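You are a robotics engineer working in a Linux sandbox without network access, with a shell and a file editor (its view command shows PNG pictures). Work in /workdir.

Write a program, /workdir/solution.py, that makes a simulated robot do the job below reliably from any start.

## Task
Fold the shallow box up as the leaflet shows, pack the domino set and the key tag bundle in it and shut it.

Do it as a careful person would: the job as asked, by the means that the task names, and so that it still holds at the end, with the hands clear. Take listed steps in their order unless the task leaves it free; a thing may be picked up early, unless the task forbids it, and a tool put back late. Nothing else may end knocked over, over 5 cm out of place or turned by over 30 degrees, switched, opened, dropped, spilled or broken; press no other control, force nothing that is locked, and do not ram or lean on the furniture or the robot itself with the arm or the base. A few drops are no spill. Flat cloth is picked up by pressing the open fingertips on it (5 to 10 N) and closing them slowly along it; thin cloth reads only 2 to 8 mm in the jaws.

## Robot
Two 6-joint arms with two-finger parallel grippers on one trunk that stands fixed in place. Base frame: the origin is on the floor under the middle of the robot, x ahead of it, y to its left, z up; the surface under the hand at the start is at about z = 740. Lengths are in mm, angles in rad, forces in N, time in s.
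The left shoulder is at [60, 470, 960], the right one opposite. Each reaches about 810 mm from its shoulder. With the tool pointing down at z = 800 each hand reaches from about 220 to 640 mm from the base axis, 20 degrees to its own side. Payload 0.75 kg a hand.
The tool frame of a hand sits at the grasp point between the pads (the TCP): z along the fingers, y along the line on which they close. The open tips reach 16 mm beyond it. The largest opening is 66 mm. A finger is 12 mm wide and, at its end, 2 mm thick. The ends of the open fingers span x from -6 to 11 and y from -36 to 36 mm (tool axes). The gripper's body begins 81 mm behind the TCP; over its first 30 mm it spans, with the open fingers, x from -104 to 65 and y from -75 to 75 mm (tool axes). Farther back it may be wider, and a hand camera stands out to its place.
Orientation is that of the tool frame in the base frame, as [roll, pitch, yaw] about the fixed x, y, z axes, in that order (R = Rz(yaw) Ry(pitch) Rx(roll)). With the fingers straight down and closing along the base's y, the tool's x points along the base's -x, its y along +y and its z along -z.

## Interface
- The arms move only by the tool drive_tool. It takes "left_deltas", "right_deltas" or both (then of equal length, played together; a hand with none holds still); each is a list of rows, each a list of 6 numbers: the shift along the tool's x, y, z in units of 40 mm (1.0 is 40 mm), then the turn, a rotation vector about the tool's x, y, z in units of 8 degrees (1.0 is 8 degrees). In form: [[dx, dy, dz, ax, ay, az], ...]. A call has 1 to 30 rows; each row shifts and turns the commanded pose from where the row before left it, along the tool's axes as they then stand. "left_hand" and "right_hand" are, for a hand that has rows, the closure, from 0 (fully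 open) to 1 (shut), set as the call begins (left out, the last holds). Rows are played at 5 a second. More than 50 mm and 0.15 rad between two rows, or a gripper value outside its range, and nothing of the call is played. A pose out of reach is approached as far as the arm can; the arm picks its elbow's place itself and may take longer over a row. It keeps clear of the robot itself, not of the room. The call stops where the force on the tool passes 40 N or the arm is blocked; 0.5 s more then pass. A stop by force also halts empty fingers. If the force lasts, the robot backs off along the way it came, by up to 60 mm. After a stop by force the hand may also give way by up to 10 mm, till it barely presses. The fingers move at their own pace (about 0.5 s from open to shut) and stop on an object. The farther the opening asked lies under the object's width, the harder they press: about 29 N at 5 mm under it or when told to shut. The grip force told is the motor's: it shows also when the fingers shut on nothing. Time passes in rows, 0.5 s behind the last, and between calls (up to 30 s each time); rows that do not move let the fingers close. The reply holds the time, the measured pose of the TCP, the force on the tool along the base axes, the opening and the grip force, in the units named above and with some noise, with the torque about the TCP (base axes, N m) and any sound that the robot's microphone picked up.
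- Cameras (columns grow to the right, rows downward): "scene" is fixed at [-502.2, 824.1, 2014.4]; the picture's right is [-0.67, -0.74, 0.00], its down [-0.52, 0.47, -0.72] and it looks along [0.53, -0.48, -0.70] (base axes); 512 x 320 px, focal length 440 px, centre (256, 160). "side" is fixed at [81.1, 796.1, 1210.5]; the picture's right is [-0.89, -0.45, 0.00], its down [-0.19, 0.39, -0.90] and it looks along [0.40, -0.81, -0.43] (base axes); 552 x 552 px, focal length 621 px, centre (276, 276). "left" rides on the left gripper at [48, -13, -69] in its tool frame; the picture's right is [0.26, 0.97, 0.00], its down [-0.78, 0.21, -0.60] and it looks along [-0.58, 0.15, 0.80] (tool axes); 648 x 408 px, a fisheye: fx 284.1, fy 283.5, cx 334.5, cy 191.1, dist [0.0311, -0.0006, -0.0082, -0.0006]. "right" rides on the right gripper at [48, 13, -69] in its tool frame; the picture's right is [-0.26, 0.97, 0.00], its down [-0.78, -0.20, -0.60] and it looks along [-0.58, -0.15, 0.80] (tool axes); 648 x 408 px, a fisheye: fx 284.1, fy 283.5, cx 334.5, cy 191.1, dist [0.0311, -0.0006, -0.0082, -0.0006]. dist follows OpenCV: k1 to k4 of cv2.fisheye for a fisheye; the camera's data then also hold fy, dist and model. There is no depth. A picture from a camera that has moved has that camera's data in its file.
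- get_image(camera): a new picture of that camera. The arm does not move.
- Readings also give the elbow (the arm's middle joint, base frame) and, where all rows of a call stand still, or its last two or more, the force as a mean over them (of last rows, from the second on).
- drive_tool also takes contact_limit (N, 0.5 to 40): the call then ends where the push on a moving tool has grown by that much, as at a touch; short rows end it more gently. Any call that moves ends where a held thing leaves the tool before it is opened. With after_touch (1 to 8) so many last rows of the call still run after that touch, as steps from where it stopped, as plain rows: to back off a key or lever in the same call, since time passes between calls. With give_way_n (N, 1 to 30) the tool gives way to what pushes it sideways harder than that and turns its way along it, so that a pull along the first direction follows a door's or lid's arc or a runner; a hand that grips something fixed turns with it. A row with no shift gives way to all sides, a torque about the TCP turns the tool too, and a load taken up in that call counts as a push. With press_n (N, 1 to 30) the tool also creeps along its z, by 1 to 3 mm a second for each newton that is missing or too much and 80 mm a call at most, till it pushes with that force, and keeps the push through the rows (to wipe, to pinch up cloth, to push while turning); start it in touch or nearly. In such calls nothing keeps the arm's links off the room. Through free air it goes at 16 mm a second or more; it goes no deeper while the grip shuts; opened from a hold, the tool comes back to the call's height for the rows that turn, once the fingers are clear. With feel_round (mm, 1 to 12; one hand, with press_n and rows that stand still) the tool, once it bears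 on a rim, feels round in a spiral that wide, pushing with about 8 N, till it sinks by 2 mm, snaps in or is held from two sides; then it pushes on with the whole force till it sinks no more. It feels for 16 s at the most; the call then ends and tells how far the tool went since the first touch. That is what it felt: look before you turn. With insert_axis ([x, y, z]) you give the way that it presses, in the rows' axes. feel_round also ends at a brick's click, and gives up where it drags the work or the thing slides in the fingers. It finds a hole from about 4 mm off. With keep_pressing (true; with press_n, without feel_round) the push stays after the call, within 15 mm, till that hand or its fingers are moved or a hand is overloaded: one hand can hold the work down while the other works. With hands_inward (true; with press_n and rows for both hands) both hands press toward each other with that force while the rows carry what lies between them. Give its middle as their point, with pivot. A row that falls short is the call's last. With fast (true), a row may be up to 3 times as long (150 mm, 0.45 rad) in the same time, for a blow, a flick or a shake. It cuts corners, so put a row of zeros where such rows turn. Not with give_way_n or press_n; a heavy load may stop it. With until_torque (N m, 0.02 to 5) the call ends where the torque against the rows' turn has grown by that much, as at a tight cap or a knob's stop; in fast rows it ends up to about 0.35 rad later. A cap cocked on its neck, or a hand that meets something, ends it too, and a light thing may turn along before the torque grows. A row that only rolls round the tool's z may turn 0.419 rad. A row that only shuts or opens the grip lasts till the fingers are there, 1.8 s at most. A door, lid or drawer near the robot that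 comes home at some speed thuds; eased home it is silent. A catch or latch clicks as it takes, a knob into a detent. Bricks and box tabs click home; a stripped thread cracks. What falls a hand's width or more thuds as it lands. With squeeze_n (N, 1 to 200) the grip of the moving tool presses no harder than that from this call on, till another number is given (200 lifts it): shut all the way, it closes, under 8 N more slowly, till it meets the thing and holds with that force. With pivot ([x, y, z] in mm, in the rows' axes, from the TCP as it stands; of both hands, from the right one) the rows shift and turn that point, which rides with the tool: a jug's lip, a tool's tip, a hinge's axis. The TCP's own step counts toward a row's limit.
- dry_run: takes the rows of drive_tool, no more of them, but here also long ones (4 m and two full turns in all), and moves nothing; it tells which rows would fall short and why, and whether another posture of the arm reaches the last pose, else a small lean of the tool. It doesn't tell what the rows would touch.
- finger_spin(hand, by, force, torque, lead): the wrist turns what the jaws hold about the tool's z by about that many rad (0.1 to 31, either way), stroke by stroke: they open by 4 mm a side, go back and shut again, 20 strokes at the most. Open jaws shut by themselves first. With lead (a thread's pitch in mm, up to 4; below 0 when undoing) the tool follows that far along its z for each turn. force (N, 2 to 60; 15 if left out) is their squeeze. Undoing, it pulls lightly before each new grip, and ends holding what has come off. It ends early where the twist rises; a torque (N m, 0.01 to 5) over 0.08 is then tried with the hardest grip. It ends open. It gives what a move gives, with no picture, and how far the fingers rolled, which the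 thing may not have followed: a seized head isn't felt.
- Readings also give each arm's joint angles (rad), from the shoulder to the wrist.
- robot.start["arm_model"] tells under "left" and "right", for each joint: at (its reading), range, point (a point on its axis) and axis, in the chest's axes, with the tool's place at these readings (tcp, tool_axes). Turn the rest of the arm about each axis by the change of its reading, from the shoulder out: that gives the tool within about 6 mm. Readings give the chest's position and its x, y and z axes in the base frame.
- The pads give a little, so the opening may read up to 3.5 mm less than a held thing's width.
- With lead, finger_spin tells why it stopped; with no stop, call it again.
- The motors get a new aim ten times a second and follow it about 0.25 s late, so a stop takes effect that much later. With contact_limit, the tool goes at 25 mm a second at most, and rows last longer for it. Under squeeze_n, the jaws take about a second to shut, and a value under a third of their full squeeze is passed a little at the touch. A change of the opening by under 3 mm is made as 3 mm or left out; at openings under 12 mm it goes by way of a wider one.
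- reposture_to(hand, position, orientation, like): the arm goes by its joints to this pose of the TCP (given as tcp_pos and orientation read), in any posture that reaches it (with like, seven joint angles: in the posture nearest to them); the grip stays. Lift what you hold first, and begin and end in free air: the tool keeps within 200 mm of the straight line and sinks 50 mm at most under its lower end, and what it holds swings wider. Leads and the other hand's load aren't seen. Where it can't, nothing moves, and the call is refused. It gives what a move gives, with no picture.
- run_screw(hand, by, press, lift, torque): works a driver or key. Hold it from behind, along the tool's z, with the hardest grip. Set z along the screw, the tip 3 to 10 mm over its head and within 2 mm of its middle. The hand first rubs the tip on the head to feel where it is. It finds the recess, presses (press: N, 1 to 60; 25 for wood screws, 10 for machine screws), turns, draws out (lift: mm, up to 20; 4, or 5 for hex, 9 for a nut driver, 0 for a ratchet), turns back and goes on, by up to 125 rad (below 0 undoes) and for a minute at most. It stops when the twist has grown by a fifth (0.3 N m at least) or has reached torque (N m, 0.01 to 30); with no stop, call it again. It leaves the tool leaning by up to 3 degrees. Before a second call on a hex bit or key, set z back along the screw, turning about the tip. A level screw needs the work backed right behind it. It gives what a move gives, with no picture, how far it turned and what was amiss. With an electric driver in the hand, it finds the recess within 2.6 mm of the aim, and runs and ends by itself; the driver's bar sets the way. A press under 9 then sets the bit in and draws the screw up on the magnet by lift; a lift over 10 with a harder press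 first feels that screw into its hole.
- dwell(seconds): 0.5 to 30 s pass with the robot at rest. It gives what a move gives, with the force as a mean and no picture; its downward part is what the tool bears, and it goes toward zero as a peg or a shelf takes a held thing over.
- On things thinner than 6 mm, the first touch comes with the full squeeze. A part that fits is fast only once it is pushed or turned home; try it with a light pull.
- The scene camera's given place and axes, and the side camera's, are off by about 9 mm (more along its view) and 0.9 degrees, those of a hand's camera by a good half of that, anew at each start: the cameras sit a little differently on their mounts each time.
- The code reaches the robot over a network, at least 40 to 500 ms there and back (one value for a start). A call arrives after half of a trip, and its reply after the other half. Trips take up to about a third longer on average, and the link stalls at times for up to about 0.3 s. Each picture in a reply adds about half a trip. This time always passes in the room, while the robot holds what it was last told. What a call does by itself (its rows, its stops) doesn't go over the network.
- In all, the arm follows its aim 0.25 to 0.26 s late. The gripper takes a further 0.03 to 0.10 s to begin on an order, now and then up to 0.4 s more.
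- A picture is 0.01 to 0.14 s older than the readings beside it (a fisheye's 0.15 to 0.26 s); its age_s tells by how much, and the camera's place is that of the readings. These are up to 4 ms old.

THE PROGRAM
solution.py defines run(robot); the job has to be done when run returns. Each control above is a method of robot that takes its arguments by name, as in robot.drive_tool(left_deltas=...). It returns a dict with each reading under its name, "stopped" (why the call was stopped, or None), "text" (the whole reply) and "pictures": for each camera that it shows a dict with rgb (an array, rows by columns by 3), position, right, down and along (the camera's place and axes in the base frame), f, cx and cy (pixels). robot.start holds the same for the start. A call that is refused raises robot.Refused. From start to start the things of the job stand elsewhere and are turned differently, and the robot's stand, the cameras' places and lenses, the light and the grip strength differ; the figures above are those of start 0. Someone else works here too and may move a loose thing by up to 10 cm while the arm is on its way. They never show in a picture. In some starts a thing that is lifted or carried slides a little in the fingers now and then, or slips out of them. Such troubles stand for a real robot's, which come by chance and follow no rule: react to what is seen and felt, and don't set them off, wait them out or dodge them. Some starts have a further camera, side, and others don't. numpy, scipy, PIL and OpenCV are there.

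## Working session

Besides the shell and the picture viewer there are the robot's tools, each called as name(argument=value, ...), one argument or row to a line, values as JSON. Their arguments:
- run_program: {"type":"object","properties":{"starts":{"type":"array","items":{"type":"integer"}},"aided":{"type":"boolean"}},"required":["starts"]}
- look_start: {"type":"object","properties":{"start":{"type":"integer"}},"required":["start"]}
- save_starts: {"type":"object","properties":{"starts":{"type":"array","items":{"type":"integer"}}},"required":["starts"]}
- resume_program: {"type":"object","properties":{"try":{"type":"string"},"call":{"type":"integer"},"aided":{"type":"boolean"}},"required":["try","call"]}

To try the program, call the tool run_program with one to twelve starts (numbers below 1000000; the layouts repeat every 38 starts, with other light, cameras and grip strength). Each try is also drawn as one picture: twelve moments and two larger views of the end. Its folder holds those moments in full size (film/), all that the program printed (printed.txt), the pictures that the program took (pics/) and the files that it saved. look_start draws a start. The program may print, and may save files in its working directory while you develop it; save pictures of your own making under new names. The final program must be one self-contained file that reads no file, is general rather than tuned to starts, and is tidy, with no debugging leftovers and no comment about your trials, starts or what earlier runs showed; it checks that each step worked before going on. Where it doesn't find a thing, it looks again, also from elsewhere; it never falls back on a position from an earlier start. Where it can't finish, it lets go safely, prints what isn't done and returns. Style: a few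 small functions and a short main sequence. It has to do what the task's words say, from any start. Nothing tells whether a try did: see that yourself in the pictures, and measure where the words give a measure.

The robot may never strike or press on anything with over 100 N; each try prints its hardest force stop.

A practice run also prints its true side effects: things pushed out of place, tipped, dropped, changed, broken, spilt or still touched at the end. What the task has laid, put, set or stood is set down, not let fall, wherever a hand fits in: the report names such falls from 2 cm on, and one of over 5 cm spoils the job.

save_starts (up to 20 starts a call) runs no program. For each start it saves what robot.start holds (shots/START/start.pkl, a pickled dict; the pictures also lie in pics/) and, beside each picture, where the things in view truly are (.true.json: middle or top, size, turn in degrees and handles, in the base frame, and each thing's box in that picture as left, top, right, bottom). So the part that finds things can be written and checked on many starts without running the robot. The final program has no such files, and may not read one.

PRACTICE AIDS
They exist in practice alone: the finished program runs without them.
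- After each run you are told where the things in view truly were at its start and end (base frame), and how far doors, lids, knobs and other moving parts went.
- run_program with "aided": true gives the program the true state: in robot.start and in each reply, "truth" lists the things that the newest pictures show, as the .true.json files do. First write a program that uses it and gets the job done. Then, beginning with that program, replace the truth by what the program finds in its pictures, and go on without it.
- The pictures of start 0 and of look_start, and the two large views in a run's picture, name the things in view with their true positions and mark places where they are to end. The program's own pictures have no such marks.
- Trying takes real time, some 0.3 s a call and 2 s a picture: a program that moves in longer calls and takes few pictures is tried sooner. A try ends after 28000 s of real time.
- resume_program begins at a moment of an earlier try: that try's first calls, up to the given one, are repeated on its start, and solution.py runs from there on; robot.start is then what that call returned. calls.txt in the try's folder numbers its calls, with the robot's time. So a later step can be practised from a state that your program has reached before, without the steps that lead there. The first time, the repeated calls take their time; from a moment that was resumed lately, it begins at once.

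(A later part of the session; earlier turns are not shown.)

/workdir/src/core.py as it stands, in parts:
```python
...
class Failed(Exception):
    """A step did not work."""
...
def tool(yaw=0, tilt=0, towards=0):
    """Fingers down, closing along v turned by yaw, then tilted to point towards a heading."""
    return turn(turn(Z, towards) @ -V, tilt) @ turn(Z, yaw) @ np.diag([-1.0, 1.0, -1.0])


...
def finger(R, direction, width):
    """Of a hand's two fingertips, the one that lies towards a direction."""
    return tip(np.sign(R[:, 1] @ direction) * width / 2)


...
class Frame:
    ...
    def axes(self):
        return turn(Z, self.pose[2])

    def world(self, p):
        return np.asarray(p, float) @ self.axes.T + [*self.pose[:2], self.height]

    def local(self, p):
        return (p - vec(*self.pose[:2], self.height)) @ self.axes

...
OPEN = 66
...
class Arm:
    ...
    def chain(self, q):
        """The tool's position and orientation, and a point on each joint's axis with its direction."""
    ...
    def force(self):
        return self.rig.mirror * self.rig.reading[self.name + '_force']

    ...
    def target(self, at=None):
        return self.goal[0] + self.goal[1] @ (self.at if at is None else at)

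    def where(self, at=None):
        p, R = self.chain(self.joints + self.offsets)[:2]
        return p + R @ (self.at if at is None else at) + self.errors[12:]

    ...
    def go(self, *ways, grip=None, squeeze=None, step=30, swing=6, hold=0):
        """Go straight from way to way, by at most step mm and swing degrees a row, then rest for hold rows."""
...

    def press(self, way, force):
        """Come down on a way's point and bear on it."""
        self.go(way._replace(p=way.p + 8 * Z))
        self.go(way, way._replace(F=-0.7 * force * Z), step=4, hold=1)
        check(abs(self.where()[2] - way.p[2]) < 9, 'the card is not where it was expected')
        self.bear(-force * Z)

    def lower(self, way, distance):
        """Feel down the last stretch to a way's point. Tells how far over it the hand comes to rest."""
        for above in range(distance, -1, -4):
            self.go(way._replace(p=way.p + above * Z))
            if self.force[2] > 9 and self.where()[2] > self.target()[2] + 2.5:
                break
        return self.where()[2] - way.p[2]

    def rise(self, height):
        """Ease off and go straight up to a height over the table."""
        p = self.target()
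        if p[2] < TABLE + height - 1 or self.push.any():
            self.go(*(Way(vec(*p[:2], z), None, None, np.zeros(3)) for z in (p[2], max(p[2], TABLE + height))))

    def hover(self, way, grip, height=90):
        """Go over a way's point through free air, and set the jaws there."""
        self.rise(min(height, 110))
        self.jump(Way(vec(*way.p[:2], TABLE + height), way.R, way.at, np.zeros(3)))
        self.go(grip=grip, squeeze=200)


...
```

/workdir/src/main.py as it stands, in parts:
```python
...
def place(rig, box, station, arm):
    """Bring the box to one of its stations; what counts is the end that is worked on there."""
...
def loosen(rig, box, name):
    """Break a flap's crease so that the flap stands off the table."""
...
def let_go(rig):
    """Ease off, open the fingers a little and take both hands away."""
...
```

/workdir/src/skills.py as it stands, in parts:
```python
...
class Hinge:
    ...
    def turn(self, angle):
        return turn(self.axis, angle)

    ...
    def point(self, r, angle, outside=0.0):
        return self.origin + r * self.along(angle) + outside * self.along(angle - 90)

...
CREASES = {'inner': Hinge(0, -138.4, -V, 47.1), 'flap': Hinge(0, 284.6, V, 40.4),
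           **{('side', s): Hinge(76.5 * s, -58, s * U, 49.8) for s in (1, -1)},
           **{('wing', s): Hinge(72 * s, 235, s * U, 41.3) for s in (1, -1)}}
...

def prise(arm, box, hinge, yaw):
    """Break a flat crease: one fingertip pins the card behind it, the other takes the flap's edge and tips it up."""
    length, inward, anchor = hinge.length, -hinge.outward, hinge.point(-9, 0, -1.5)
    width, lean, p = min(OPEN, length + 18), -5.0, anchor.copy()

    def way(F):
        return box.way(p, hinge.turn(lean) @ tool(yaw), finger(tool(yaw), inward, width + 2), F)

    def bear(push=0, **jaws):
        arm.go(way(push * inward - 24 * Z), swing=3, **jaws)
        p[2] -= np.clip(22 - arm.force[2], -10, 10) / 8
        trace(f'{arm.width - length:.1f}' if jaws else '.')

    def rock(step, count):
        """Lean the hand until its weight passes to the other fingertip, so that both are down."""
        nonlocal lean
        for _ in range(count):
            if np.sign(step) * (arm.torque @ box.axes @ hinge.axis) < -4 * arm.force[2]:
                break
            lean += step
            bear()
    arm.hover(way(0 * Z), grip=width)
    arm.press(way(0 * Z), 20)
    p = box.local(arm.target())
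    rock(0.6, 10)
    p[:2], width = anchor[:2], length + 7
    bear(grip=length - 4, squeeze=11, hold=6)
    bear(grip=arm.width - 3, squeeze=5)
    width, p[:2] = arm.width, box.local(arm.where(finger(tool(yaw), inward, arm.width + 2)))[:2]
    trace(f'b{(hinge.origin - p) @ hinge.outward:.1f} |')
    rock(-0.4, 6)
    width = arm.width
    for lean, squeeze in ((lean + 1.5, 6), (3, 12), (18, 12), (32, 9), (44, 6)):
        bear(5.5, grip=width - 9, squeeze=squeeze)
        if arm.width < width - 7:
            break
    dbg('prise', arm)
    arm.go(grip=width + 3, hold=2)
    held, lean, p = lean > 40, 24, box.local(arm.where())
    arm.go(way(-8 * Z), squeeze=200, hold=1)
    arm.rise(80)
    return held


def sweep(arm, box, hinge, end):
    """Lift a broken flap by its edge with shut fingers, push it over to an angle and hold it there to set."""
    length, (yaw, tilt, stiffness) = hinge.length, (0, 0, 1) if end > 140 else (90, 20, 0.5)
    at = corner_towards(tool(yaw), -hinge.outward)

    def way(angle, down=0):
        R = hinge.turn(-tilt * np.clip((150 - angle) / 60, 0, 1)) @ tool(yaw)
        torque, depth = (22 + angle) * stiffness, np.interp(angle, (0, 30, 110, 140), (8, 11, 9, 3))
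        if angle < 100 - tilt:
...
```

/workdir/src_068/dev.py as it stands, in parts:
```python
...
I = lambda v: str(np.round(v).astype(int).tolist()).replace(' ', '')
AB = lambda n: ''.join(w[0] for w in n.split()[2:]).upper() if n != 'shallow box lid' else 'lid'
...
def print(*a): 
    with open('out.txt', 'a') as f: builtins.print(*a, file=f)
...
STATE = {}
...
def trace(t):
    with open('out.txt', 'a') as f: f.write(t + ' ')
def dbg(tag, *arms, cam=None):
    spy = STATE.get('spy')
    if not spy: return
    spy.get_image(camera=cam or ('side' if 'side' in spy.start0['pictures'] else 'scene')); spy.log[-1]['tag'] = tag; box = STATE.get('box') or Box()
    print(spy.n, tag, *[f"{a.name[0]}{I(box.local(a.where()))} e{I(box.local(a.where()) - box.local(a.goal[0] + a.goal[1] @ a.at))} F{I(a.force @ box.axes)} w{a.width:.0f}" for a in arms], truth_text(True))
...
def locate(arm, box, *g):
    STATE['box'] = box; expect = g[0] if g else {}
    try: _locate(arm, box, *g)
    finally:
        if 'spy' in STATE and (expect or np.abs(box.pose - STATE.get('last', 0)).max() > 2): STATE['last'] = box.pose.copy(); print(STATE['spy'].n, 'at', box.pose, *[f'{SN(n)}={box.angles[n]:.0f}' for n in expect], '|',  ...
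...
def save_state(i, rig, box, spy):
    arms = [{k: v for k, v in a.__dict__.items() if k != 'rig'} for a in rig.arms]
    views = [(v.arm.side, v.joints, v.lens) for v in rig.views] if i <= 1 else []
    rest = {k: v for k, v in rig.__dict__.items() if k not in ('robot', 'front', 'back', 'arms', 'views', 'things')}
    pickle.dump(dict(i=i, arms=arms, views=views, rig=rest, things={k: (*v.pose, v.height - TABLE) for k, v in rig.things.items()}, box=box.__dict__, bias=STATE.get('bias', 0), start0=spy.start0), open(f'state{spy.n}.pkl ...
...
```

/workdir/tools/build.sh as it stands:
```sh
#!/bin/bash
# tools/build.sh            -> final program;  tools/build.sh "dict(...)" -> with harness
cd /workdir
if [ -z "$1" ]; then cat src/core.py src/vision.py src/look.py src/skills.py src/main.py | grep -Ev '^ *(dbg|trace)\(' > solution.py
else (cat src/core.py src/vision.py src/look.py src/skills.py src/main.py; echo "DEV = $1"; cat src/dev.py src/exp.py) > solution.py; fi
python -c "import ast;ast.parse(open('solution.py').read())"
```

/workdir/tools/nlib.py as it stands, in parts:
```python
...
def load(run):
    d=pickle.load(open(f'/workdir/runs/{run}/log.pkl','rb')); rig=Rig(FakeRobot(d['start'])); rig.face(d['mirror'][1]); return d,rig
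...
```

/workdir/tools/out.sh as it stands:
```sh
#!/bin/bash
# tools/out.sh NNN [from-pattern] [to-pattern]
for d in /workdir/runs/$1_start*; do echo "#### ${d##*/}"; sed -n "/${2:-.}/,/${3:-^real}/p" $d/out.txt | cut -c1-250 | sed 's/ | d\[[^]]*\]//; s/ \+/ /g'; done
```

```bash
cd /workdir; cat > src/exp.py <<'E'
def snap(arm, tag):
    spy = STATE['spy']; spy.get_image(camera=arm.name); spy.log[-1]['tag'] = tag
    T = {AB(t['name']): t['now'] for t in spy.truth or [] if 'now' in t}
    return T

def prise2(arm, box, hinge, yaw, key):
    length, inward, anchor = hinge.length, -hinge.outward, hinge.point(-9, 0, -1.5)
    width, lean, p = min(OPEN, length + 18), -5.0, anchor.copy()
    def way(F): return box.way(p, hinge.turn(lean) @ tool(yaw), finger(tool(yaw), inward, width + 2), F)
    def bear(push=0, **jaws):
        arm.go(way(push * inward - 24 * Z), swing=3, **jaws)
        p[2] -= np.clip(22 - arm.force[2], -10, 10) / 8
    def say(tag):
        T = snap(arm, tag); print(STATE['spy'].n, tag, f'lean{lean:.1f} w{arm.width-length:.1f} g{arm.rig.reading[arm.name+"_grip_force"]:.0f} F{I(arm.force@box.axes)} cop{arm.torque @ box.axes @ hinge.axis/arm.force[2]:.0f}', {k: round(v, 1) for k, v in T.items() if k == key})
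    def rock(step, count):
        nonlocal lean
        for _ in range(count):
            if np.sign(step) * (arm.torque @ box.axes @ hinge.axis) < -4 * arm.force[2]: break
            lean += step; bear()
    arm.hover(way(0 * Z), grip=width); arm.press(way(0 * Z), 20); p = box.local(arm.target())
    rock(0.6, 10); say('rocked')
    p[:2], width = anchor[:2], length + 7
    bear(grip=length - 4, squeeze=11, hold=6); say('closed')
    bear(grip=arm.width - 3, squeeze=5)
    width, p[:2] = arm.width, box.local(arm.where(finger(tool(yaw), inward, arm.width + 2)))[:2]
    rock(-0.4, 6); say('back')
    width = arm.width
    for lean, squeeze in ((lean + 1.5, 6), (3, 12), (6, 12), (9, 12), (12, 12), (15, 12), (18, 12), (25, 12), (32, 9), (44, 6)):
        bear(5.5, grip=width - 9, squeeze=squeeze); say(f'l{lean:.0f}')
        if arm.width < width - 7: break
    arm.go(grip=width + 3, hold=2)
    held, lean, p = lean > 40, 24, box.local(arm.where())
    arm.go(way(-8 * Z), squeeze=200, hold=1); arm.rise(80)

def experiment(rig, box):
    place(rig, box, 0, rig.front)
    save_state(3, rig, box, STATE['spy']); print('state', STATE['spy'].n)
    prise2(rig.front, box, CREASES['side', -1], 90, 'RS' if rig.mirror[1] < 0 else 'LS')
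E
tools/build.sh "dict(resume='070', exp=1)"
```

```text
(no output)
```

resume_program(
  try="070_start9",
  call=355,
  aided=true,
)

```text
start 9: the program ran to its end; ended at 490 s after 67 calls; force stops 0; side effects: none; picture: runs/071_start9/film.png
truly, at the start (base frame, mm): shallow box middle [395.0, 96.0, 741.0], turned -148.0 degrees; domino set middle [441.0, -310.0, 753.0], turned -174.0 degrees; shallow box inside top [396.0, 94.0, 743.0], turned -148.0 degrees; key tag bundle middle [579.0, 340.0, 752.0], turned 68.0 degrees; shallow box right back ear middle [365.0, -48.0, 741.0], turned to 0.0 degrees (shut 90.0, open 0.0); shallow box right lid wing middle [429.0, -132.0, 741.0], turned to 0.0 degrees (shut 90.0, open 0.0); shallow box front wall middle [339.0, 187.0, 741.0], turned to -0.0 degrees (shut 90.0, open 0.0); shallow box right side middle [308.0, 42.0, 741.0], turned to -0.0 degrees (shut 90.0, open 0.0); shallow box wall top middle [324.0, 211.0, 741.0], turned to -0.0 degrees (shut 90.0, open 0.0); shallow box back wall middle [451.0, 5.0, 741.0], turned to -0.0 degrees (shut 90.0, open 0.0); shallow box left front ear middle [425.0, 241.0, 741.0], turned to -0.0 degrees (shut 90.0, open 0.0); shallow box inner wall middle [309.0, 235.0, 741.0], turned to 0.0 degrees (shut 90.0, open 0.0); shallow box lid middle [505.0, -81.0, 741.0], turned to 0.0 degrees (shut 90.0, open 0.0); shallow box left side middle [481.0, 149.0, 741.0], turned to -0.0 degrees (shut 90.0, open 0.0); shallow box right front ear middle [252.0, 134.0, 741.0], turned to -0.0 degrees (shut 90.0, open 0.0); shallow box left back ear middle [537.0, 59.0, 741.0], turned to 0.0 degrees (shut 90.0, open 0.0)
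truly, at the end (base frame, mm): shallow box middle [414.0, 98.0, 742.0], turned 179.0 degrees; domino set middle [441.0, -429.0, 753.0], turned 180.0 degrees; shallow box inside top [414.0, 97.0, 743.0], turned 179.0 degrees; key tag bundle middle [443.0, 432.0, 752.0], turned 0.0 degrees; shallow box right front ear middle [314.0, 207.0, 743.0], turned to 0.0 degrees (shut 90.0, open 0.0); shallow box right side middle [313.0, 99.0, 743.0], turned to 4.2 degrees (shut 90.0, open 0.0); shallow box front wall middle [416.0, 205.0, 742.0], turned to 0.0 degrees (shut 90.0, open 0.0); shallow box wall top middle [416.0, 234.0, 742.0], turned to -0.0 degrees (shut 90.0, open 0.0); shallow box inner wall middle [416.0, 262.0, 742.0], turned to -0.0 degrees (shut 90.0, open 0.0); shallow box right back ear middle [312.0, -7.0, 743.0], turned to 0.0 degrees (shut 90.0, open 0.0); shallow box back wall middle [413.0, -8.0, 741.0], turned to -0.0 degrees (shut 90.0, open 0.0); shallow box left front ear middle [515.0, 205.0, 751.0], turned to 0.0 degrees (shut 90.0, open 0.0); shallow box left side middle [514.0, 97.0, 751.0], turned to 22.0 degrees (shut 90.0, open 0.0); shallow box left back ear middle [513.0, -9.0, 751.0], turned to 0.0 degrees (shut 90.0, open 0.0); shallow box right lid wing middle [321.0, -112.0, 742.0], turned to 0.0 degrees (shut 90.0, open 0.0); shallow box lid middle [412.0, -110.0, 741.0], turned to 0.0 degrees (shut 90.0, open 0.0)
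truly, parts that move: shallow box right back ear turns from 90 (shut) to 0 (open) degrees: 0 at the start, 0 to 0 on the way, 0 at the end; shallow box right lid wing turns from 90 (shut) to 0 (open) degrees: 0 at the start, 0 to 0 on the way, 0 at the end; shallow box front wall turns from 90 (shut) to 0 (open) degrees: -0 at the start, -0 to -0 on the way, 0 at the end; shallow box right side turns from 90 (shut) to 0 (open) degrees: -0 at the start, -0 to 19.2 on the way, 4.2 at the end; shallow box wall top turns from 90 (shut) to 0 (open) degrees: -0 at the start, -0 to -0 on the way, -0 at the end; shallow box back wall turns from 90 (shut) to 0 (open) degrees: -0 at the start, -0 to -0 on the way, -0 at the end; shallow box left front ear turns from 90 (shut) to 0 (open) degrees: -0 at the start, -0 to -0 on the way, 0 at the end; shallow box inner wall turns from 90 (shut) to 0 (open) degrees: 0 at the start, 0 to 0 on the way, -0 at the end
chest position: [-0.1, -0.1, 960.0]
chest axes: [[1.0, 0.0, 0.0001], [0.0, 1.0, 0.0], [-0.0001, 0.0, 1.0]]
real 70
```

```bash
cd /workdir; cat runs/071_start9/out.txt | cut -c1-150; python - <<'E'
import pickle,cv2,numpy as np
L=pickle.load(open('runs/071_start9/log.pkl','rb'))['log']
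ims=[]
for e in L:
    if 'tag' in e and e.get('cam')=='left':
        im=np.ascontiguousarray(e['pic']['rgb'][...,::-1]); 
        if e['tag']=='closed': cv2.imwrite('v/b.png',im)
        ims.append((e['tag'],im))
print([t for t,_ in ims])
E
```

```text
resume (np.float64(0.00266666666666682), '070_start9', 355)
359 at [404.7 -95.1 -6.1] | d[0.2 0.4 -0.4] LS22
[-1,-4] F8 [-1,-4] F17 [-2,-3] F22 [3,0] F12 [2,0] F15 388 at [409 -100.9 -1.2] | d[-0.4 -1.5 -0.5] 
state 388
398 rocked lean-2.6 w16.2 g1 F[1,0,19] cop-38 {'RS': 0.0}
400 closed lean-2.6 w7.9 g9 F[-1,-1,24] cop-28 {'RS': 0.0}
405 back lean-3.8 w6.6 g1 F[2,3,16] cop21 {'RS': -0.0}
407 l-2 lean-2.3 w4.7 g4 F[-9,1,23] cop-28 {'RS': 1.0}
409 l3 lean3.0 w4.3 g12 F[-8,1,24] cop-26 {'RS': 6.8}
411 l6 lean6.0 w4.0 g12 F[-9,1,22] cop-30 {'RS': 10.1}
413 l9 lean9.0 w4.0 g11 F[-8,0,20] cop-30 {'RS': 12.9}
415 l12 lean12.0 w3.8 g10 F[-8,1,23] cop-29 {'RS': 16.4}
417 l15 lean15.0 w3.6 g11 F[-8,3,22] cop-26 {'RS': 19.2}
419 l18 lean18.0 w-3.3 g0 F[-5,3,19] cop-18 {'RS': 4.2}
420 SHORT elbow: [34.1, -476.9, 1264.9]
left joints allow a turn about the tool's z of: [2.094, -4.014]
chest position: [-0.1, -0.1, 960.0]
chest axes: [[1.0, 0.0, 0.0001], [0.0, 1.0, 0.0], [-0.0001, 0.0, 1.0]]
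real 70
['rocked', 'closed', 'back', 'l-2', 'l3', 'l6', 'l9', 'l12', 'l15', 'l18']
```

View /workdir/v/b.png

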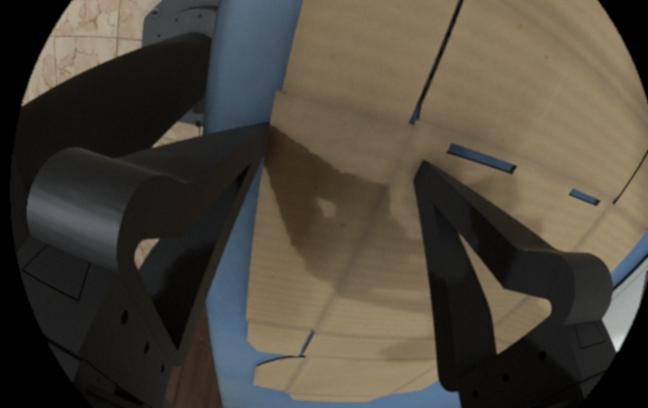

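```bash
cd /workdir; cat > tools/tipzoom.py <<'E'
import pickle,cv2,numpy as np,sys
L=pickle.load(open(f'/workdir/runs/{sys.argv[1]}/log.pkl','rb'))['log']; x,y=int(sys.argv[2]),int(sys.argv[3])
ims=[]
for e in L:
    if 'tag' in e and e.get('cam') in('left','right') and (len(sys.argv)<5 or int(sys.argv[4])<=e['n']<=int(sys.argv[5])):
        im=np.ascontiguousarray(e['pic']['rgb'][...,::-1])[y-25:y+25,x-25:x+25]
        im=cv2.resize(np.uint8(np.clip((im/255.)**0.7*330,0,255)),None,fx=5,fy=5,interpolation=cv2.INTER_CUBIC); cv2.putText(im,e['tag'],(5,20),0,.6,(255,255,255),2); ims.append(im)
while len(ims)%5: ims.append(ims[0]*0)
cv2.imwrite('/workdir/v/a.png',np.vstack([np.hstack(ims[i:i+5]) for i in range(0,len(ims),5)]))
E
python tools/tipzoom.py 071_start9 272 132
```

```text
(no output)
```

View /workdir/v/a.png

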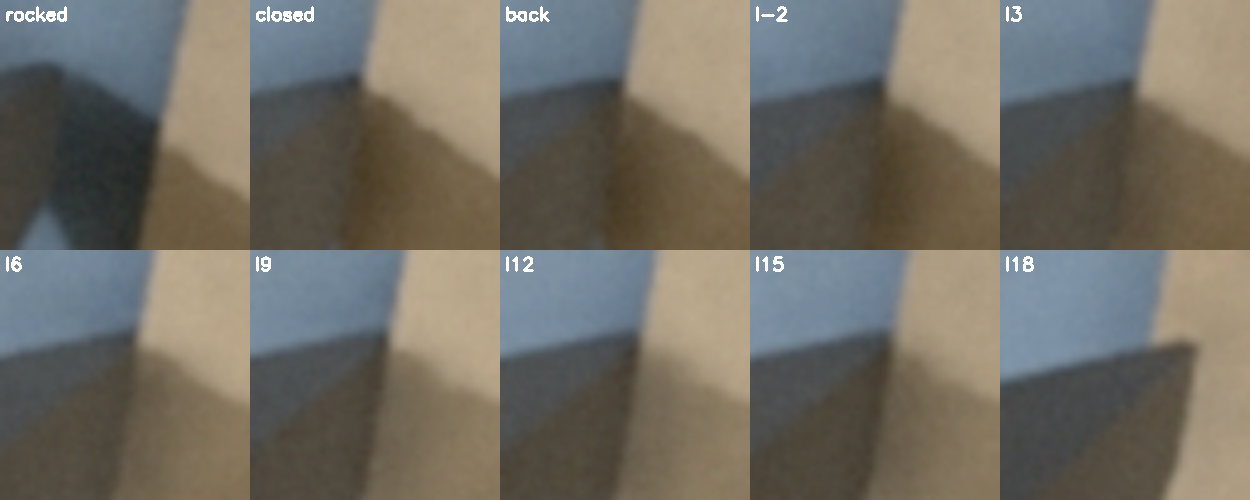

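```bash
cd /workdir; cat > src/exp.py <<'E'
def snap(arm, tag):
    spy = STATE['spy']; spy.get_image(camera=arm.name); spy.log[-1]['tag'] = tag
    return {AB(t['name']): t['now'] for t in spy.truth or [] if 'now' in t}

def prise2(arm, box, hinge, yaw, key, plan):
    length, inward, anchor = hinge.length, -hinge.outward, hinge.point(-9, 0, -1.5)
    width, lean, p = min(OPEN, length + 18), -5.0, anchor.copy()
    def way(F): return box.way(p, hinge.turn(lean) @ tool(yaw), finger(tool(yaw), inward, width + 2), F)
    def bear(push=0, **jaws):
        arm.go(way(push * inward - 24 * Z), swing=3, **jaws)
        p[2] -= np.clip(22 - arm.force[2], -10, 10) / 8
    def say(tag):
        T = snap(arm, tag); R = box.axes.T @ arm.chain(arm.joints + arm.offsets)[1]
        dz = (R @ (finger(tool(yaw), -inward, arm.width) - finger(tool(yaw), inward, arm.width + 4)))[2]
        a = T.get(key, np.nan); slip = dz + 3 - length * np.sin(np.radians(a))
        print(f'{tag} w{arm.width-length:.1f} g{arm.rig.reading[arm.name+"_grip_force"]:.0f} F{I(arm.force@box.axes)} flap{a:.1f} slip{slip:.2f} t{arm.rig.reading["t"]:.0f}')
    def rock(step, count):
        nonlocal lean
        for _ in range(count):
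            if np.sign(step) * (arm.torque @ box.axes @ hinge.axis) < -4 * arm.force[2]: break
            lean += step; bear()
    arm.hover(way(0 * Z), grip=width); arm.press(way(0 * Z), 20); p = box.local(arm.target())
    rock(0.6, 10)
    p[:2], width = anchor[:2], length + 7
    bear(grip=length - 4, squeeze=11, hold=6)
    bear(grip=arm.width - 3, squeeze=5)
    width, p[:2] = arm.width, box.local(arm.where(finger(tool(yaw), inward, arm.width + 2)))[:2]
    rock(-0.4, 6); say('back')
    width = arm.width
    for lean, squeeze, push, hold in ((lean + 1.5, 6, 3, 0), *plan):
        bear(push, grip=width - 9, squeeze=squeeze, hold=hold); say(f'l{lean:.0f}s{squeeze}p{push}')
        if arm.width < width - 7: break
    lean = min(lean, 3); bear(grip=width + 3, hold=2)
    p = box.local(arm.where())
    arm.go(way(-8 * Z), squeeze=200, hold=1); arm.rise(80)

def experiment(rig, box):
    key = 'RS' if rig.mirror[1] < 0 else 'LS'
    for plan in (((3, 8, 3, 0), (7, 8, 3, 0), (7, 8, 3, 25), (7, 8, 3, 25), (7, 6, 3, 10), (7, 4, 3, 10), (7, 3, 2, 10), (7, 2, 0, 10)),
                 ((3, 8, 3, 0), (7, 8, 3, 0), (7, 11, 3, 10), (7, 13, 3, 10), (7, 15, 4, 10), (7, 17, 5, 10), (7, 20, 6, 10))):
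        prise2(rig.front, box, CREASES['side', -1], 90, key, plan); locate(rig.front, box)
E
tools/build.sh "dict(resume='071', exp=1)"
```

```text
(no output)
```

resume_program(
  try="071_start9",
  call=388,
  aided=true,
)

```text
start 9: the program ran to its end; ended at 554 s after 75 calls; force stops 0; side effects: none; picture: runs/072_start9/film.png
truly, at the start (base frame, mm): shallow box middle [395.0, 96.0, 741.0], turned -148.0 degrees; domino set middle [441.0, -310.0, 753.0], turned -174.0 degrees; shallow box inside top [396.0, 94.0, 743.0], turned -148.0 degrees; key tag bundle middle [579.0, 340.0, 752.0], turned 68.0 degrees; shallow box right back ear middle [365.0, -48.0, 741.0], turned to 0.0 degrees (shut 90.0, open 0.0); shallow box right lid wing middle [429.0, -132.0, 741.0], turned to 0.0 degrees (shut 90.0, open 0.0); shallow box front wall middle [339.0, 187.0, 741.0], turned to -0.0 degrees (shut 90.0, open 0.0); shallow box right side middle [308.0, 42.0, 741.0], turned to -0.0 degrees (shut 90.0, open 0.0); shallow box wall top middle [324.0, 211.0, 741.0], turned to -0.0 degrees (shut 90.0, open 0.0); shallow box back wall middle [451.0, 5.0, 741.0], turned to -0.0 degrees (shut 90.0, open 0.0); shallow box left front ear middle [425.0, 241.0, 741.0], turned to -0.0 degrees (shut 90.0, open 0.0); shallow box inner wall middle [309.0, 235.0, 741.0], turned to 0.0 degrees (shut 90.0, open 0.0); shallow box lid middle [505.0, -81.0, 741.0], turned to 0.0 degrees (shut 90.0, open 0.0); shallow box left side middle [481.0, 149.0, 741.0], turned to -0.0 degrees (shut 90.0, open 0.0); shallow box right front ear middle [252.0, 134.0, 741.0], turned to -0.0 degrees (shut 90.0, open 0.0); shallow box left back ear middle [537.0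, 59.0, 741.0], turned to 0.0 degrees (shut 90.0, open 0.0)
truly, at the end (base frame, mm): shallow box middle [419.0, 98.0, 742.0], turned 179.0 degrees; domino set middle [441.0, -429.0, 753.0], turned 180.0 degrees; shallow box inside top [419.0, 97.0, 743.0], turned 179.0 degrees; key tag bundle middle [443.0, 432.0, 752.0], turned 0.0 degrees; shallow box right side middle [317.0, 100.0, 742.0], turned to 0.0 degrees (shut 90.0, open 0.0); shallow box right front ear middle [320.0, 208.0, 742.0], turned to 0.0 degrees (shut 90.0, open 0.0); shallow box front wall middle [421.0, 205.0, 742.0], turned to 0.4 degrees (shut 90.0, open 0.0); shallow box wall top middle [422.0, 234.0, 742.0], turned to -0.0 degrees (shut 90.0, open 0.0); shallow box inner wall middle [422.0, 262.0, 742.0], turned to -0.0 degrees (shut 90.0, open 0.0); shallow box right back ear middle [316.0, -6.0, 742.0], turned to 0.0 degrees (shut 90.0, open 0.0); shallow box left side middle [519.0, 96.0, 751.0], turned to 22.0 degrees (shut 90.0, open 0.0); shallow box left front ear middle [521.0, 204.0, 751.0], turned to -0.0 degrees (shut 90.0, open 0.0); shallow box back wall middle [417.0, -8.0, 742.0], turned to -0.0 degrees (shut 90.0, open 0.0); shallow box left back ear middle [517.0, -10.0, 751.0], turned to 0.0 degrees (shut 90.0, open 0.0); shallow box right lid wing middle [324.0, -111.0, 742.0], turned to 0.0 degrees (shut 90.0, open 0.0); shallow box lid middle [415.0, -110.0, 741.0], turned to 0.0 degrees (shut 90.0, open 0.0)
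truly, parts that move: shallow box right back ear turns from 90 (shut) to 0 (open) degrees: 0 at the start, 0 to 0 on the way, 0 at the end; shallow box right lid wing turns from 90 (shut) to 0 (open) degrees: 0 at the start, 0 to 0 on the way, 0 at the end; shallow box front wall turns from 90 (shut) to 0 (open) degrees: -0 at the start, -0 to 0.5 on the way, 0.4 at the end; shallow box right side turns from 90 (shut) to 0 (open) degrees: -0 at the start, -0 to 11.5 on the way, 0 at the end; shallow box wall top turns from 90 (shut) to 0 (open) degrees: -0 at the start, -0 to -0 on the way, -0 at the end; shallow box back wall turns from 90 (shut) to 0 (open) degrees: -0 at the start, -0 to -0 on the way, -0 at the end; shallow box left front ear turns from 90 (shut) to 0 (open) degrees: -0 at the start, -0 to -0 on the way, -0 at the end; shallow box inner wall turns from 90 (shut) to 0 (open) degrees: 0 at the start, 0 to 0 on the way, -0 at the end
l7s17p5 w-7.7 g0 F[-8,0,21] flap0.0 slip8.42 t544
463 at [418.4 -99.2 1.2] | d[-0.1 -0.7 -0.2] 
real 95
```

```bash
cd /workdir; cat runs/072_start9/out.txt | cut -c1-120
```

```text
resume (np.float64(0.0006666666666666288), '071_start9', 388)
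back w6.1 g1 F[2,2,23] flap-0.0 slip-0.13 t475
l-2s6p3 w5.4 g6 F[-4,0,23] flap1.5 slip-0.15 t476
l3s8p3 w5.4 g7 F[-5,0,22] flap6.9 slip0.14 t477
l7s8p3 w5.2 g6 F[-5,0,22] flap11.3 slip0.17 t478
l7s8p3 w4.9 g6 F[-6,0,24] flap11.4 slip0.20 t485
l7s8p3 w4.9 g7 F[-6,-1,26] flap11.4 slip0.13 t491
l7s6p3 w4.9 g7 F[-5,0,18] flap11.5 slip0.13 t494
l7s4p3 w4.9 g5 F[-7,-2,24] flap11.4 slip0.27 t497
l7s3p2 w4.9 g5 F[-3,0,25] flap11.3 slip0.29 t500
l7s2p0 w5.2 g3 F[2,0,26] flap10.6 slip1.06 t503
428 at [409.4 -100.6 -1.1] | d[-0 -1.2 -0.4] LS22
back w3.8 g0 F[1,2,21] flap0.0 slip-0.10 t527
l-2s6p3 w2.6 g4 F[-5,-1,23] flap1.4 slip-0.06 t529
l3s8p3 w2.4 g6 F[-6,0,21] flap7.1 slip0.04 t530
l7s8p3 w2.2 g6 F[-6,-1,22] flap11.0 slip0.19 t531
l7s11p3 w2.2 g10 F[-7,-1,22] flap11.1 slip0.21 t534
l7s13p3 w2.0 g12 F[-7,-2,23] flap11.2 slip0.17 t538
l7s15p4 w2.0 g14 F[-9,0,22] flap11.2 slip0.14 t541
l7s17p5 w-7.7 g0 F[-8,0,21] flap0.0 slip8.42 t544
463 at [418.4 -99.2 1.2] | d[-0.1 -0.7 -0.2] 
real 95
```

```bash
cd /workdir; python - <<'E'
s=open('src/exp.py').read()
s=s[:s.index('def experiment')]+'''def experiment(rig, box):
    key = 'RS' if rig.mirror[1] < 0 else 'LS'
    plan = [(a, 5, 3, 0) for a in (3, 7, 11, 15, 19, 23, 28, 33, 38, 44)]
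    prise2(rig.front, box, CREASES['side', -1], 90, key, plan); locate(rig.front, box, {('side', -1): 20})
    place(rig, box, 1, rig.back)
    save_state(11, rig, box, STATE['spy']); print('state', STATE['spy'].n)
    prise2(rig.back, box, CREASES['wing', 1], -90, 'LLW' if rig.mirror[1] < 0 else 'RLW', plan); locate(rig.back, box, {('wing', 1): 20})
    place(rig, box, 1, rig.back)
    plan = [(a, 7, 3, 0) for a in (3, 7, 11, 15, 19, 23, 28, 33, 38, 44)]
    prise2(rig.back, box, CREASES['wing', -1], -90, 'RLW' if rig.mirror[1] < 0 else 'LLW', plan)
'''
s=s.replace("lean = min(lean, 3); bear(grip=width + 3, hold=2)\n    p = box.local(arm.where())","arm.go(grip=width + 3, hold=2)\n    lean, p = min(lean, 24), box.local(arm.where())")
open('src/exp.py','w').write(s)
E
tools/build.sh "dict(resume='071', exp=1)"
```

```text
(no output)
```

resume_program(
  try="071_start9",
  call=388,
  aided=true,
)

```text
start 9: the program ran to its end; ended at 586 s after 121 calls; force stops 0; side effects: none; picture: runs/073_start9/film.png
truly, at the start (base frame, mm): shallow box middle [395.0, 96.0, 741.0], turned -148.0 degrees; domino set middle [441.0, -310.0, 753.0], turned -174.0 degrees; shallow box inside top [396.0, 94.0, 743.0], turned -148.0 degrees; key tag bundle middle [579.0, 340.0, 752.0], turned 68.0 degrees; shallow box right back ear middle [365.0, -48.0, 741.0], turned to 0.0 degrees (shut 90.0, open 0.0); shallow box right lid wing middle [429.0, -132.0, 741.0], turned to 0.0 degrees (shut 90.0, open 0.0); shallow box front wall middle [339.0, 187.0, 741.0], turned to -0.0 degrees (shut 90.0, open 0.0); shallow box right side middle [308.0, 42.0, 741.0], turned to -0.0 degrees (shut 90.0, open 0.0); shallow box wall top middle [324.0,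 211.0, 741.0], turned to -0.0 degrees (shut 90.0, open 0.0); shallow box back wall middle [451.0, 5.0, 741.0], turned to -0.0 degrees (shut 90.0, open 0.0); shallow box left front ear middle [425.0, 241.0, 741.0], turned to -0.0 degrees (shut 90.0, open 0.0); shallow box inner wall middle [309.0, 235.0, 741.0], turned to 0.0 degrees (shut 90.0, open 0.0); shallow box lid middle [505.0, -81.0, 741.0], turned to 0.0 degrees (shut 90.0, open 0.0); shallow box left side middle [481.0, 149.0, 741.0], turned to -0.0 degrees (shut 90.0, open 0.0); shallow box right front ear middle [252.0, 134.0, 741.0], turned to -0.0 degrees (shut 90.0, open 0.0); shallow box left back ear middle [537.0, 59.0, 741.0], turned to 0.0 degrees (shut 90.0, open 0.0)
truly, at the end (base frame, mm): shallow box middle [410.0, 75.0, 742.0], turned -180.0 degrees; domino set middle [441.0, -429.0, 753.0], turned 180.0 degrees; shallow box inside top [410.0, 73.0, 743.0], turned -180.0 degrees; key tag bundle middle [443.0, 432.0, 752.0], turned 0.0 degrees; shallow box right lid wing middle [320.0, -137.0, 743.0], turned to 5.1 degrees (shut 90.0, open 0.0); shallow box lid middle [411.0, -133.0, 741.0], turned to 0.0 degrees (shut 90.0, open 0.0); shallow box lid flap middle [412.0, -230.0, 742.0], turned to 0.1 degrees (shut 90.0, open 0.0); shallow box right back ear middle [309.0, -32.0, 743.0], turned to 0.0 degrees (shut 90.0, open 0.0); shallow box back wall middle [411.0, -32.0, 742.0], turned to -0.0 degrees (shut 90.0, open 0.0); shallow box left lid wing middle [503.0, -136.0, 742.0], turned to 0.1 degrees (shut 90.0, open 0.0); shallow box left back ear middle [510.0, -30.0, 751.0], turned to 0.0 degrees (shut 90.0, open 0.0); shallow box right side middle [308.0, 74.0, 743.0], turned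 to 3.4 degrees (shut 90.0, open 0.0); shallow box left side middle [510.0, 76.0, 751.0], turned to 22.0 degrees (shut 90.0, open 0.0); shallow box inner wall middle [409.0, 238.0, 742.0], turned to -0.0 degrees (shut 90.0, open 0.0); shallow box wall top middle [409.0, 210.0, 742.0], turned to -0.0 degrees (shut 90.0, open 0.0); shallow box right front ear middle [308.0, 182.0, 743.0], turned to 0.0 degrees (shut 90.0, open 0.0)
truly, parts that move: shallow box right back ear turns from 90 (shut) to 0 (open) degrees: 0 at the start, 0 to 0 on the way, 0 at the end; shallow box right lid wing turns from 90 (shut) to 0 (open) degrees: 0 at the start, 0 to 20.1 on the way, 5.1 at the end; shallow box front wall turns from 90 (shut) to 0 (open) degrees: -0 at the start, -0 to -0 on the way, 0 at the end; shallow box right side turns from 90 (shut) to 0 (open) degrees: -0 at the start, -0 to 18.3 on the way, 3.4 at the end; shallow box wall top turns from 90 (shut) to 0 (open) degrees: -0 at the start, -0 to -0 on the way, -0 at the end; shallow box back wall turns from 90 (shut) to 0 (open) degrees: -0 at the start, -0.1 to -0 on the way, -0 at the end; shallow box left front ear turns from 90 (shut) to 0 (open) degrees: -0 at the start, -0 to -0 on the way, 0 at the end; shallow box inner wall turns from 90 (shut) to 0 (open) degrees: 0 at the start, 0 to 0 on the way, -0 at the end
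l19s7p3 w0.6 g0 F[-4,-3,19] flap5.1 slip13.21 t580
l23s7p3 w-4.3 g0 F[-2,-5,19] flap5.1 slip14.00 t582
real 117
```

```bash
cd /workdir; cat runs/073_start9/out.txt | cut -c1-120 | grep -v '^chest\|^left joints'
```

```text
resume (np.float64(0.0006666666666666288), '071_start9', 388)
back w6.1 g0 F[3,5,12] flap0.0 slip-0.13 t473
l-2s6p3 w4.7 g4 F[-5,0,23] flap1.3 slip-0.05 t474
l3s5p3 w4.5 g4 F[-7,-1,23] flap7.0 slip0.14 t476
l7s5p3 w4.3 g3 F[-6,0,22] flap11.0 slip0.32 t477
l11s5p3 w4.0 g3 F[-6,0,22] flap14.4 slip1.16 t478
l15s5p3 w3.8 g4 F[-6,2,23] flap18.3 slip1.42 t480
l19s5p3 w-3.6 g0 F[-2,3,17] flap3.4 slip15.24 t482
420 at [410.7 -98.1 -0.1] s-=2 | d[-0.7 0.3 -0.4] LS22 RS3
[-2,4] F14 [-1,0] F16 442 at [411 -74.3 -0.5] | d[0.5 1.1 0.2] 
state 442
back w8.2 g5 F[-4,3,23] flap0.0 slip0.78 t538
l-2s6p3 w7.9 g5 F[7,-1,16] flap1.1 slip0.76 t539
l3s5p3 w7.7 g5 F[7,0,18] flap6.6 slip0.96 t541
l7s5p3 w7.7 g4 F[7,-1,17] flap11.0 slip1.07 t542
l11s5p3 w1.3 g0 F[1,3,22] flap0.1 slip11.08 t544
l15s5p3 w0.6 g0 F[3,1,19] flap0.1 slip13.83 t545
476 at [409 -74.7 -0.2] w+=0 | d[-0.5 0.7 -0.5] 
back w7.0 g0 F[2,-2,20] flap0.0 slip-0.61 t572
l-3s6p3 w5.8 g5 F[-5,1,23] flap1.4 slip-0.39 t573
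l3s7p3 w5.6 g5 F[-5,0,23] flap8.2 slip-0.25 t575
l7s7p3 w5.4 g5 F[-8,1,24] flap12.6 slip-0.01 t576
l11s7p3 w5.4 g5 F[-6,-1,22] flap15.8 slip0.82 t578
l15s7p3 w4.9 g6 F[-6,-1,22] flap20.1 slip0.89 t579
l19s7p3 w0.6 g0 F[-4,-3,19] flap5.1 slip13.21 t580
l23s7p3 w-4.3 g0 F[-2,-5,19] flap5.1 slip14.00 t582
real 117
```

```bash
cd /workdir; cp -r src src_070
python - <<'E'
s=open('src/core.py').read()
old=s[s.index("    def press(self, way, force):"):s.index("    def lower(self")]
new='''    def press(self, way, force):
        """Feel down for the card at a way's point and bear on it."""
        self.go(way._replace(p=way.p + 10 * Z))
        for height in range(4, -11, -2):
            self.go(way._replace(p=way.p + height * Z))
            if self.force[2] > 12:
                return self.bear(-force * Z)
        raise Failed('the card is not where it was expected')

'''
s=s.replace(old,new); open('src/core.py','w').write(s)
s=open('src/skills.py').read()
old=s[s.index("def prise("):s.index("def sweep(")]
new='''def prise(arm, box, hinge, yaw):
    """Break a flat crease: one fingertip pins the card behind it, the other takes the flap's edge and tips it up.

    Both tips hold by friction alone. As the hand leans, its weight adds to the squeeze, so that is eased."""
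    length, inward, anchor = hinge.length, -hinge.outward, hinge.point(-10, 0, -1.5)
    width, lean, p = min(OPEN, length + 19), -5.0, anchor.copy()
    friction = 4 * np.sign(box.axes @ inward @ (box.world(p) - arm.shoulder))      # what the joints add to the weight

    def way(F):
        return box.way(p, hinge.turn(lean) @ tool(yaw), finger(tool(yaw), inward, width + 2), F)

    def bear(push=0, weight=22, **jaws):
        arm.go(way(push * inward - 25 * Z), swing=2, **jaws)
        p[2] -= np.clip(weight - arm.force[2], -10, 10) / 9
        trace(f'{arm.width - length:.1f}/{arm.force[2]:.0f}' if jaws else '.')

    def rock(step, count):
        """Lean the hand until its weight passes to the other fingertip, so that both are down."""
        nonlocal lean
        for _ in range(count):
            if np.sign(step) * (arm.torque @ box.axes @ hinge.axis) < -4 * arm.force[2]:
                break
            lean += step
            bear()
    arm.hover(way(0 * Z), grip=width)
    arm.press(way(0 * Z), 20)
    p = box.local(arm.target())
    rock(0.6, 10)
    p[:2], width = anchor[:2], length + 8
    bear(grip=length - 4, squeeze=11, hold=6)
    bear(grip=arm.width - 3, squeeze=5)
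    width, p[:2] = arm.width, box.local(arm.where(finger(tool(yaw), inward, arm.width + 2)))[:2]
    trace(f'b{(hinge.origin - p) @ hinge.outward:.1f} |')
    rock(-0.3, 8)
    width = arm.width
    for lean in (lean + 1.5, 3, 9, 14, 19, 24, 30, 36, 42):
        squeeze, weight = np.interp(lean, (0, 3, 10, 30, 42), (6, 11, 12, 8, 6)), np.interp(lean, (30, 36), (25, 21))
        bear(4.5, weight + friction, grip=width - 9, squeeze=float(squeeze))
        if arm.width < width - 7:
            break
    dbg(f'prise {lean}', arm)
    arm.go(grip=width + 3, hold=2)
    held, lean, p = lean > 40, min(lean, 24), box.local(arm.where())
    arm.go(way(-8 * Z), squeeze=200, hold=1)
    arm.rise(80)
    return held


'''
s=s.replace(old,new); open('src/skills.py','w').write(s)
E
cat > src/exp.py <<'E'
def experiment(rig, box):
    for name in (('side', 1), ('side', -1), ('wing', 1), ('wing', -1)):
        if name not in box.loose:
            try: loosen(rig, box, name)
            except Failed as e: print('POP', e); let_go(rig)
E
tools/build.sh "dict(resume='071', exp=1)"
```

```text
(no output)
```

resume_program(
  try="071_start9",
  call=388,
  aided=true,
)

```text
start 9: the program ran to its end; ended at 624 s after 138 calls; force stops 0; side effects: none; picture: runs/074_start9/film.png
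truly, at the start (base frame, mm): shallow box middle [395.0, 96.0, 741.0], turned -148.0 degrees; domino set middle [441.0, -310.0, 753.0], turned -174.0 degrees; shallow box inside top [396.0, 94.0, 743.0], turned -148.0 degrees; key tag bundle middle [579.0, 340.0, 752.0], turned 68.0 degrees; shallow box right back ear middle [365.0, -48.0, 741.0], turned to 0.0 degrees (shut 90.0, open 0.0); shallow box right lid wing middle [429.0, -132.0, 741.0], turned to 0.0 degrees (shut 90.0, open 0.0); shallow box front wall middle [339.0, 187.0, 741.0], turned to -0.0 degrees (shut 90.0, open 0.0); shallow box right side middle [308.0, 42.0, 741.0], turned to -0.0 degrees (shut 90.0, open 0.0); shallow box wall top middle [324.0, 211.0, 741.0], turned to -0.0 degrees (shut 90.0, open 0.0); shallow box back wall middle [451.0, 5.0, 741.0], turned to -0.0 degrees (shut 90.0, open 0.0); shallow box left front ear middle [425.0, 241.0, 741.0], turned to -0.0 degrees (shut 90.0, open 0.0); shallow box inner wall middle [309.0, 235.0, 741.0], turned to 0.0 degrees (shut 90.0, open 0.0); shallow box lid middle [505.0, -81.0, 741.0], turned to 0.0 degrees (shut 90.0, open 0.0); shallow box left side middle [481.0, 149.0, 741.0], turned to -0.0 degrees (shut 90.0, open 0.0); shallow box right front ear middle [252.0, 134.0, 741.0], turned to -0.0 degrees (shut 90.0, open 0.0); shallow box left back ear middle [537.0, 59.0, 741.0], turned to 0.0 degrees (shut 90.0, open 0.0)
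truly, at the end (base frame, mm): shallow box middle [405.0, 71.0, 742.0], turned -180.0 degrees; domino set middle [441.0, -429.0, 753.0], turned 180.0 degrees; shallow box inside top [405.0, 69.0, 743.0], turned -180.0 degrees; key tag bundle middle [443.0, 432.0, 752.0], turned 0.0 degrees; shallow box right lid wing middle [316.0, -141.0, 749.0], turned to 23.7 degrees (shut 90.0, open 0.0); shallow box lid middle [406.0, -137.0, 741.0], turned to 0.0 degrees (shut 90.0, open 0.0); shallow box lid flap middle [406.0, -234.0, 742.0], turned to 0.1 degrees (shut 90.0, open 0.0); shallow box right back ear middle [305.0, -36.0, 749.0], turned to 0.0 degrees (shut 90.0, open 0.0); shallow box left lid wing middle [496.0, -140.0, 749.0], turned to 21.4 degrees (shut 90.0, open 0.0); shallow box back wall middle [405.0, -36.0, 742.0], turned to -0.0 degrees (shut 90.0, open 0.0); shallow box left back ear middle [505.0, -35.0, 751.0], turned to 0.0 degrees (shut 90.0, open 0.0); shallow box right side middle [304.0, 71.0, 749.0], turned to 17.2 degrees (shut 90.0, open 0.0); shallow box left side middle [505.0, 71.0, 751.0], turned to 21.9 degrees (shut 90.0, open 0.0); shallow box inner wall middle [404.0, 234.0, 742.0], turned to -0.0 degrees (shut 90.0, open 0.0); shallow box right front ear middle [304.0, 178.0, 749.0], turned to -0.0 degrees (shut 90.0, open 0.0); shallow box wall top middle [404.0, 206.0, 742.0], turned to -0.0 degrees (shut 90.0, open 0.0)
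truly, parts that move: shallow box right back ear turns from 90 (shut) to 0 (open) degrees: 0 at the start, 0 to 0 on the way, 0 at the end; shallow box right lid wing turns from 90 (shut) to 0 (open) degrees: 0 at the start, 0 to 52.9 on the way, 23.7 at the end; shallow box front wall turns from 90 (shut) to 0 (open) degrees: -0 at the start, -0 to 0.3 on the way, 0.1 at the end; shallow box right side turns from 90 (shut) to 0 (open) degrees: -0 at the start, -0 to 43.3 on the way, 17.2 at the end; shallow box wall top turns from 90 (shut) to 0 (open) degrees: -0 at the start, -0 to -0 on the way, -0 at the end; shallow box back wall turns from 90 (shut) to 0 (open) degrees: -0 at the start, -0.1 to -0 on the way, -0 at the end; shallow box left front ear turns from 90 (shut) to 0 (open) degrees: -0 at the start, -0 to -0 on the way, -0 at the end; shallow box inner wall turns from 90 (shut) to 0 (open) degrees: 0 at the start, 0 to 0 on the way, -0 at the end
. . 9.8/25 10.0/24 b9.5 | . . 8.6/22 8.4/24 7.9/24 7.7/24 7.2/26 6.5/25 5.8/26 5.2/26 4.2/25 518 prise 42 r[-61,237,3] e[1,1,1] F[-7,-5,25] w46  RLW53
526 at [405.1 -70.7 -0.1] w-=24 | d[0.6 0.7 -0.4] RLW24
real 120
```

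```bash
cd /workdir; tools/out.sh 074
```

```text
#### 074_start9
resume (np.float64(0.0006666666666666288), '071_start9', 388)
392 at [408.4 -100.1 -1.2] LS22
. . . 7.7/22 5.2/23 b7.5 | . -1.0/20 -1.0/19 -1.3/23 -1.5/22 -1.5/22 -1.7/24 -2.0/26 -2.0/26 -2.2/25 416 prise 42 l[-68,-63,0] e[1,-2,0] F[-7,3,25] w48 RS43
424 at [412.8 -99.1 -0] s-=19 RS17
[-2,2] F17 [-2,1] F16 [0,-3] F12 453 at [408.8 -70.6 -0.8] 
. . . . . 7.7/14 7.7/17 b9.5 | . . . . 7.7/16 7.2/19 7.0/17 6.5/18 6.3/19 5.6/20 5.2/20 4.0/19 3.3/20 484 prise 42 r[58,234,5] e[-5,0,1] F[5,1,20] w45 LLW51
492 at [406.2 -70.9 0.2] w+=20 LLW21
. . 9.8/25 10.0/24 b9.5 | . . 8.6/22 8.4/24 7.9/24 7.7/24 7.2/26 6.5/25 5.8/26 5.2/26 4.2/25 518 prise 42 r[-61,237,3] e[1,1,1] F[-7,-5,25] w46 RLW53
526 at [405.1 -70.7 -0.1] w-=24 RLW24
real 120
```

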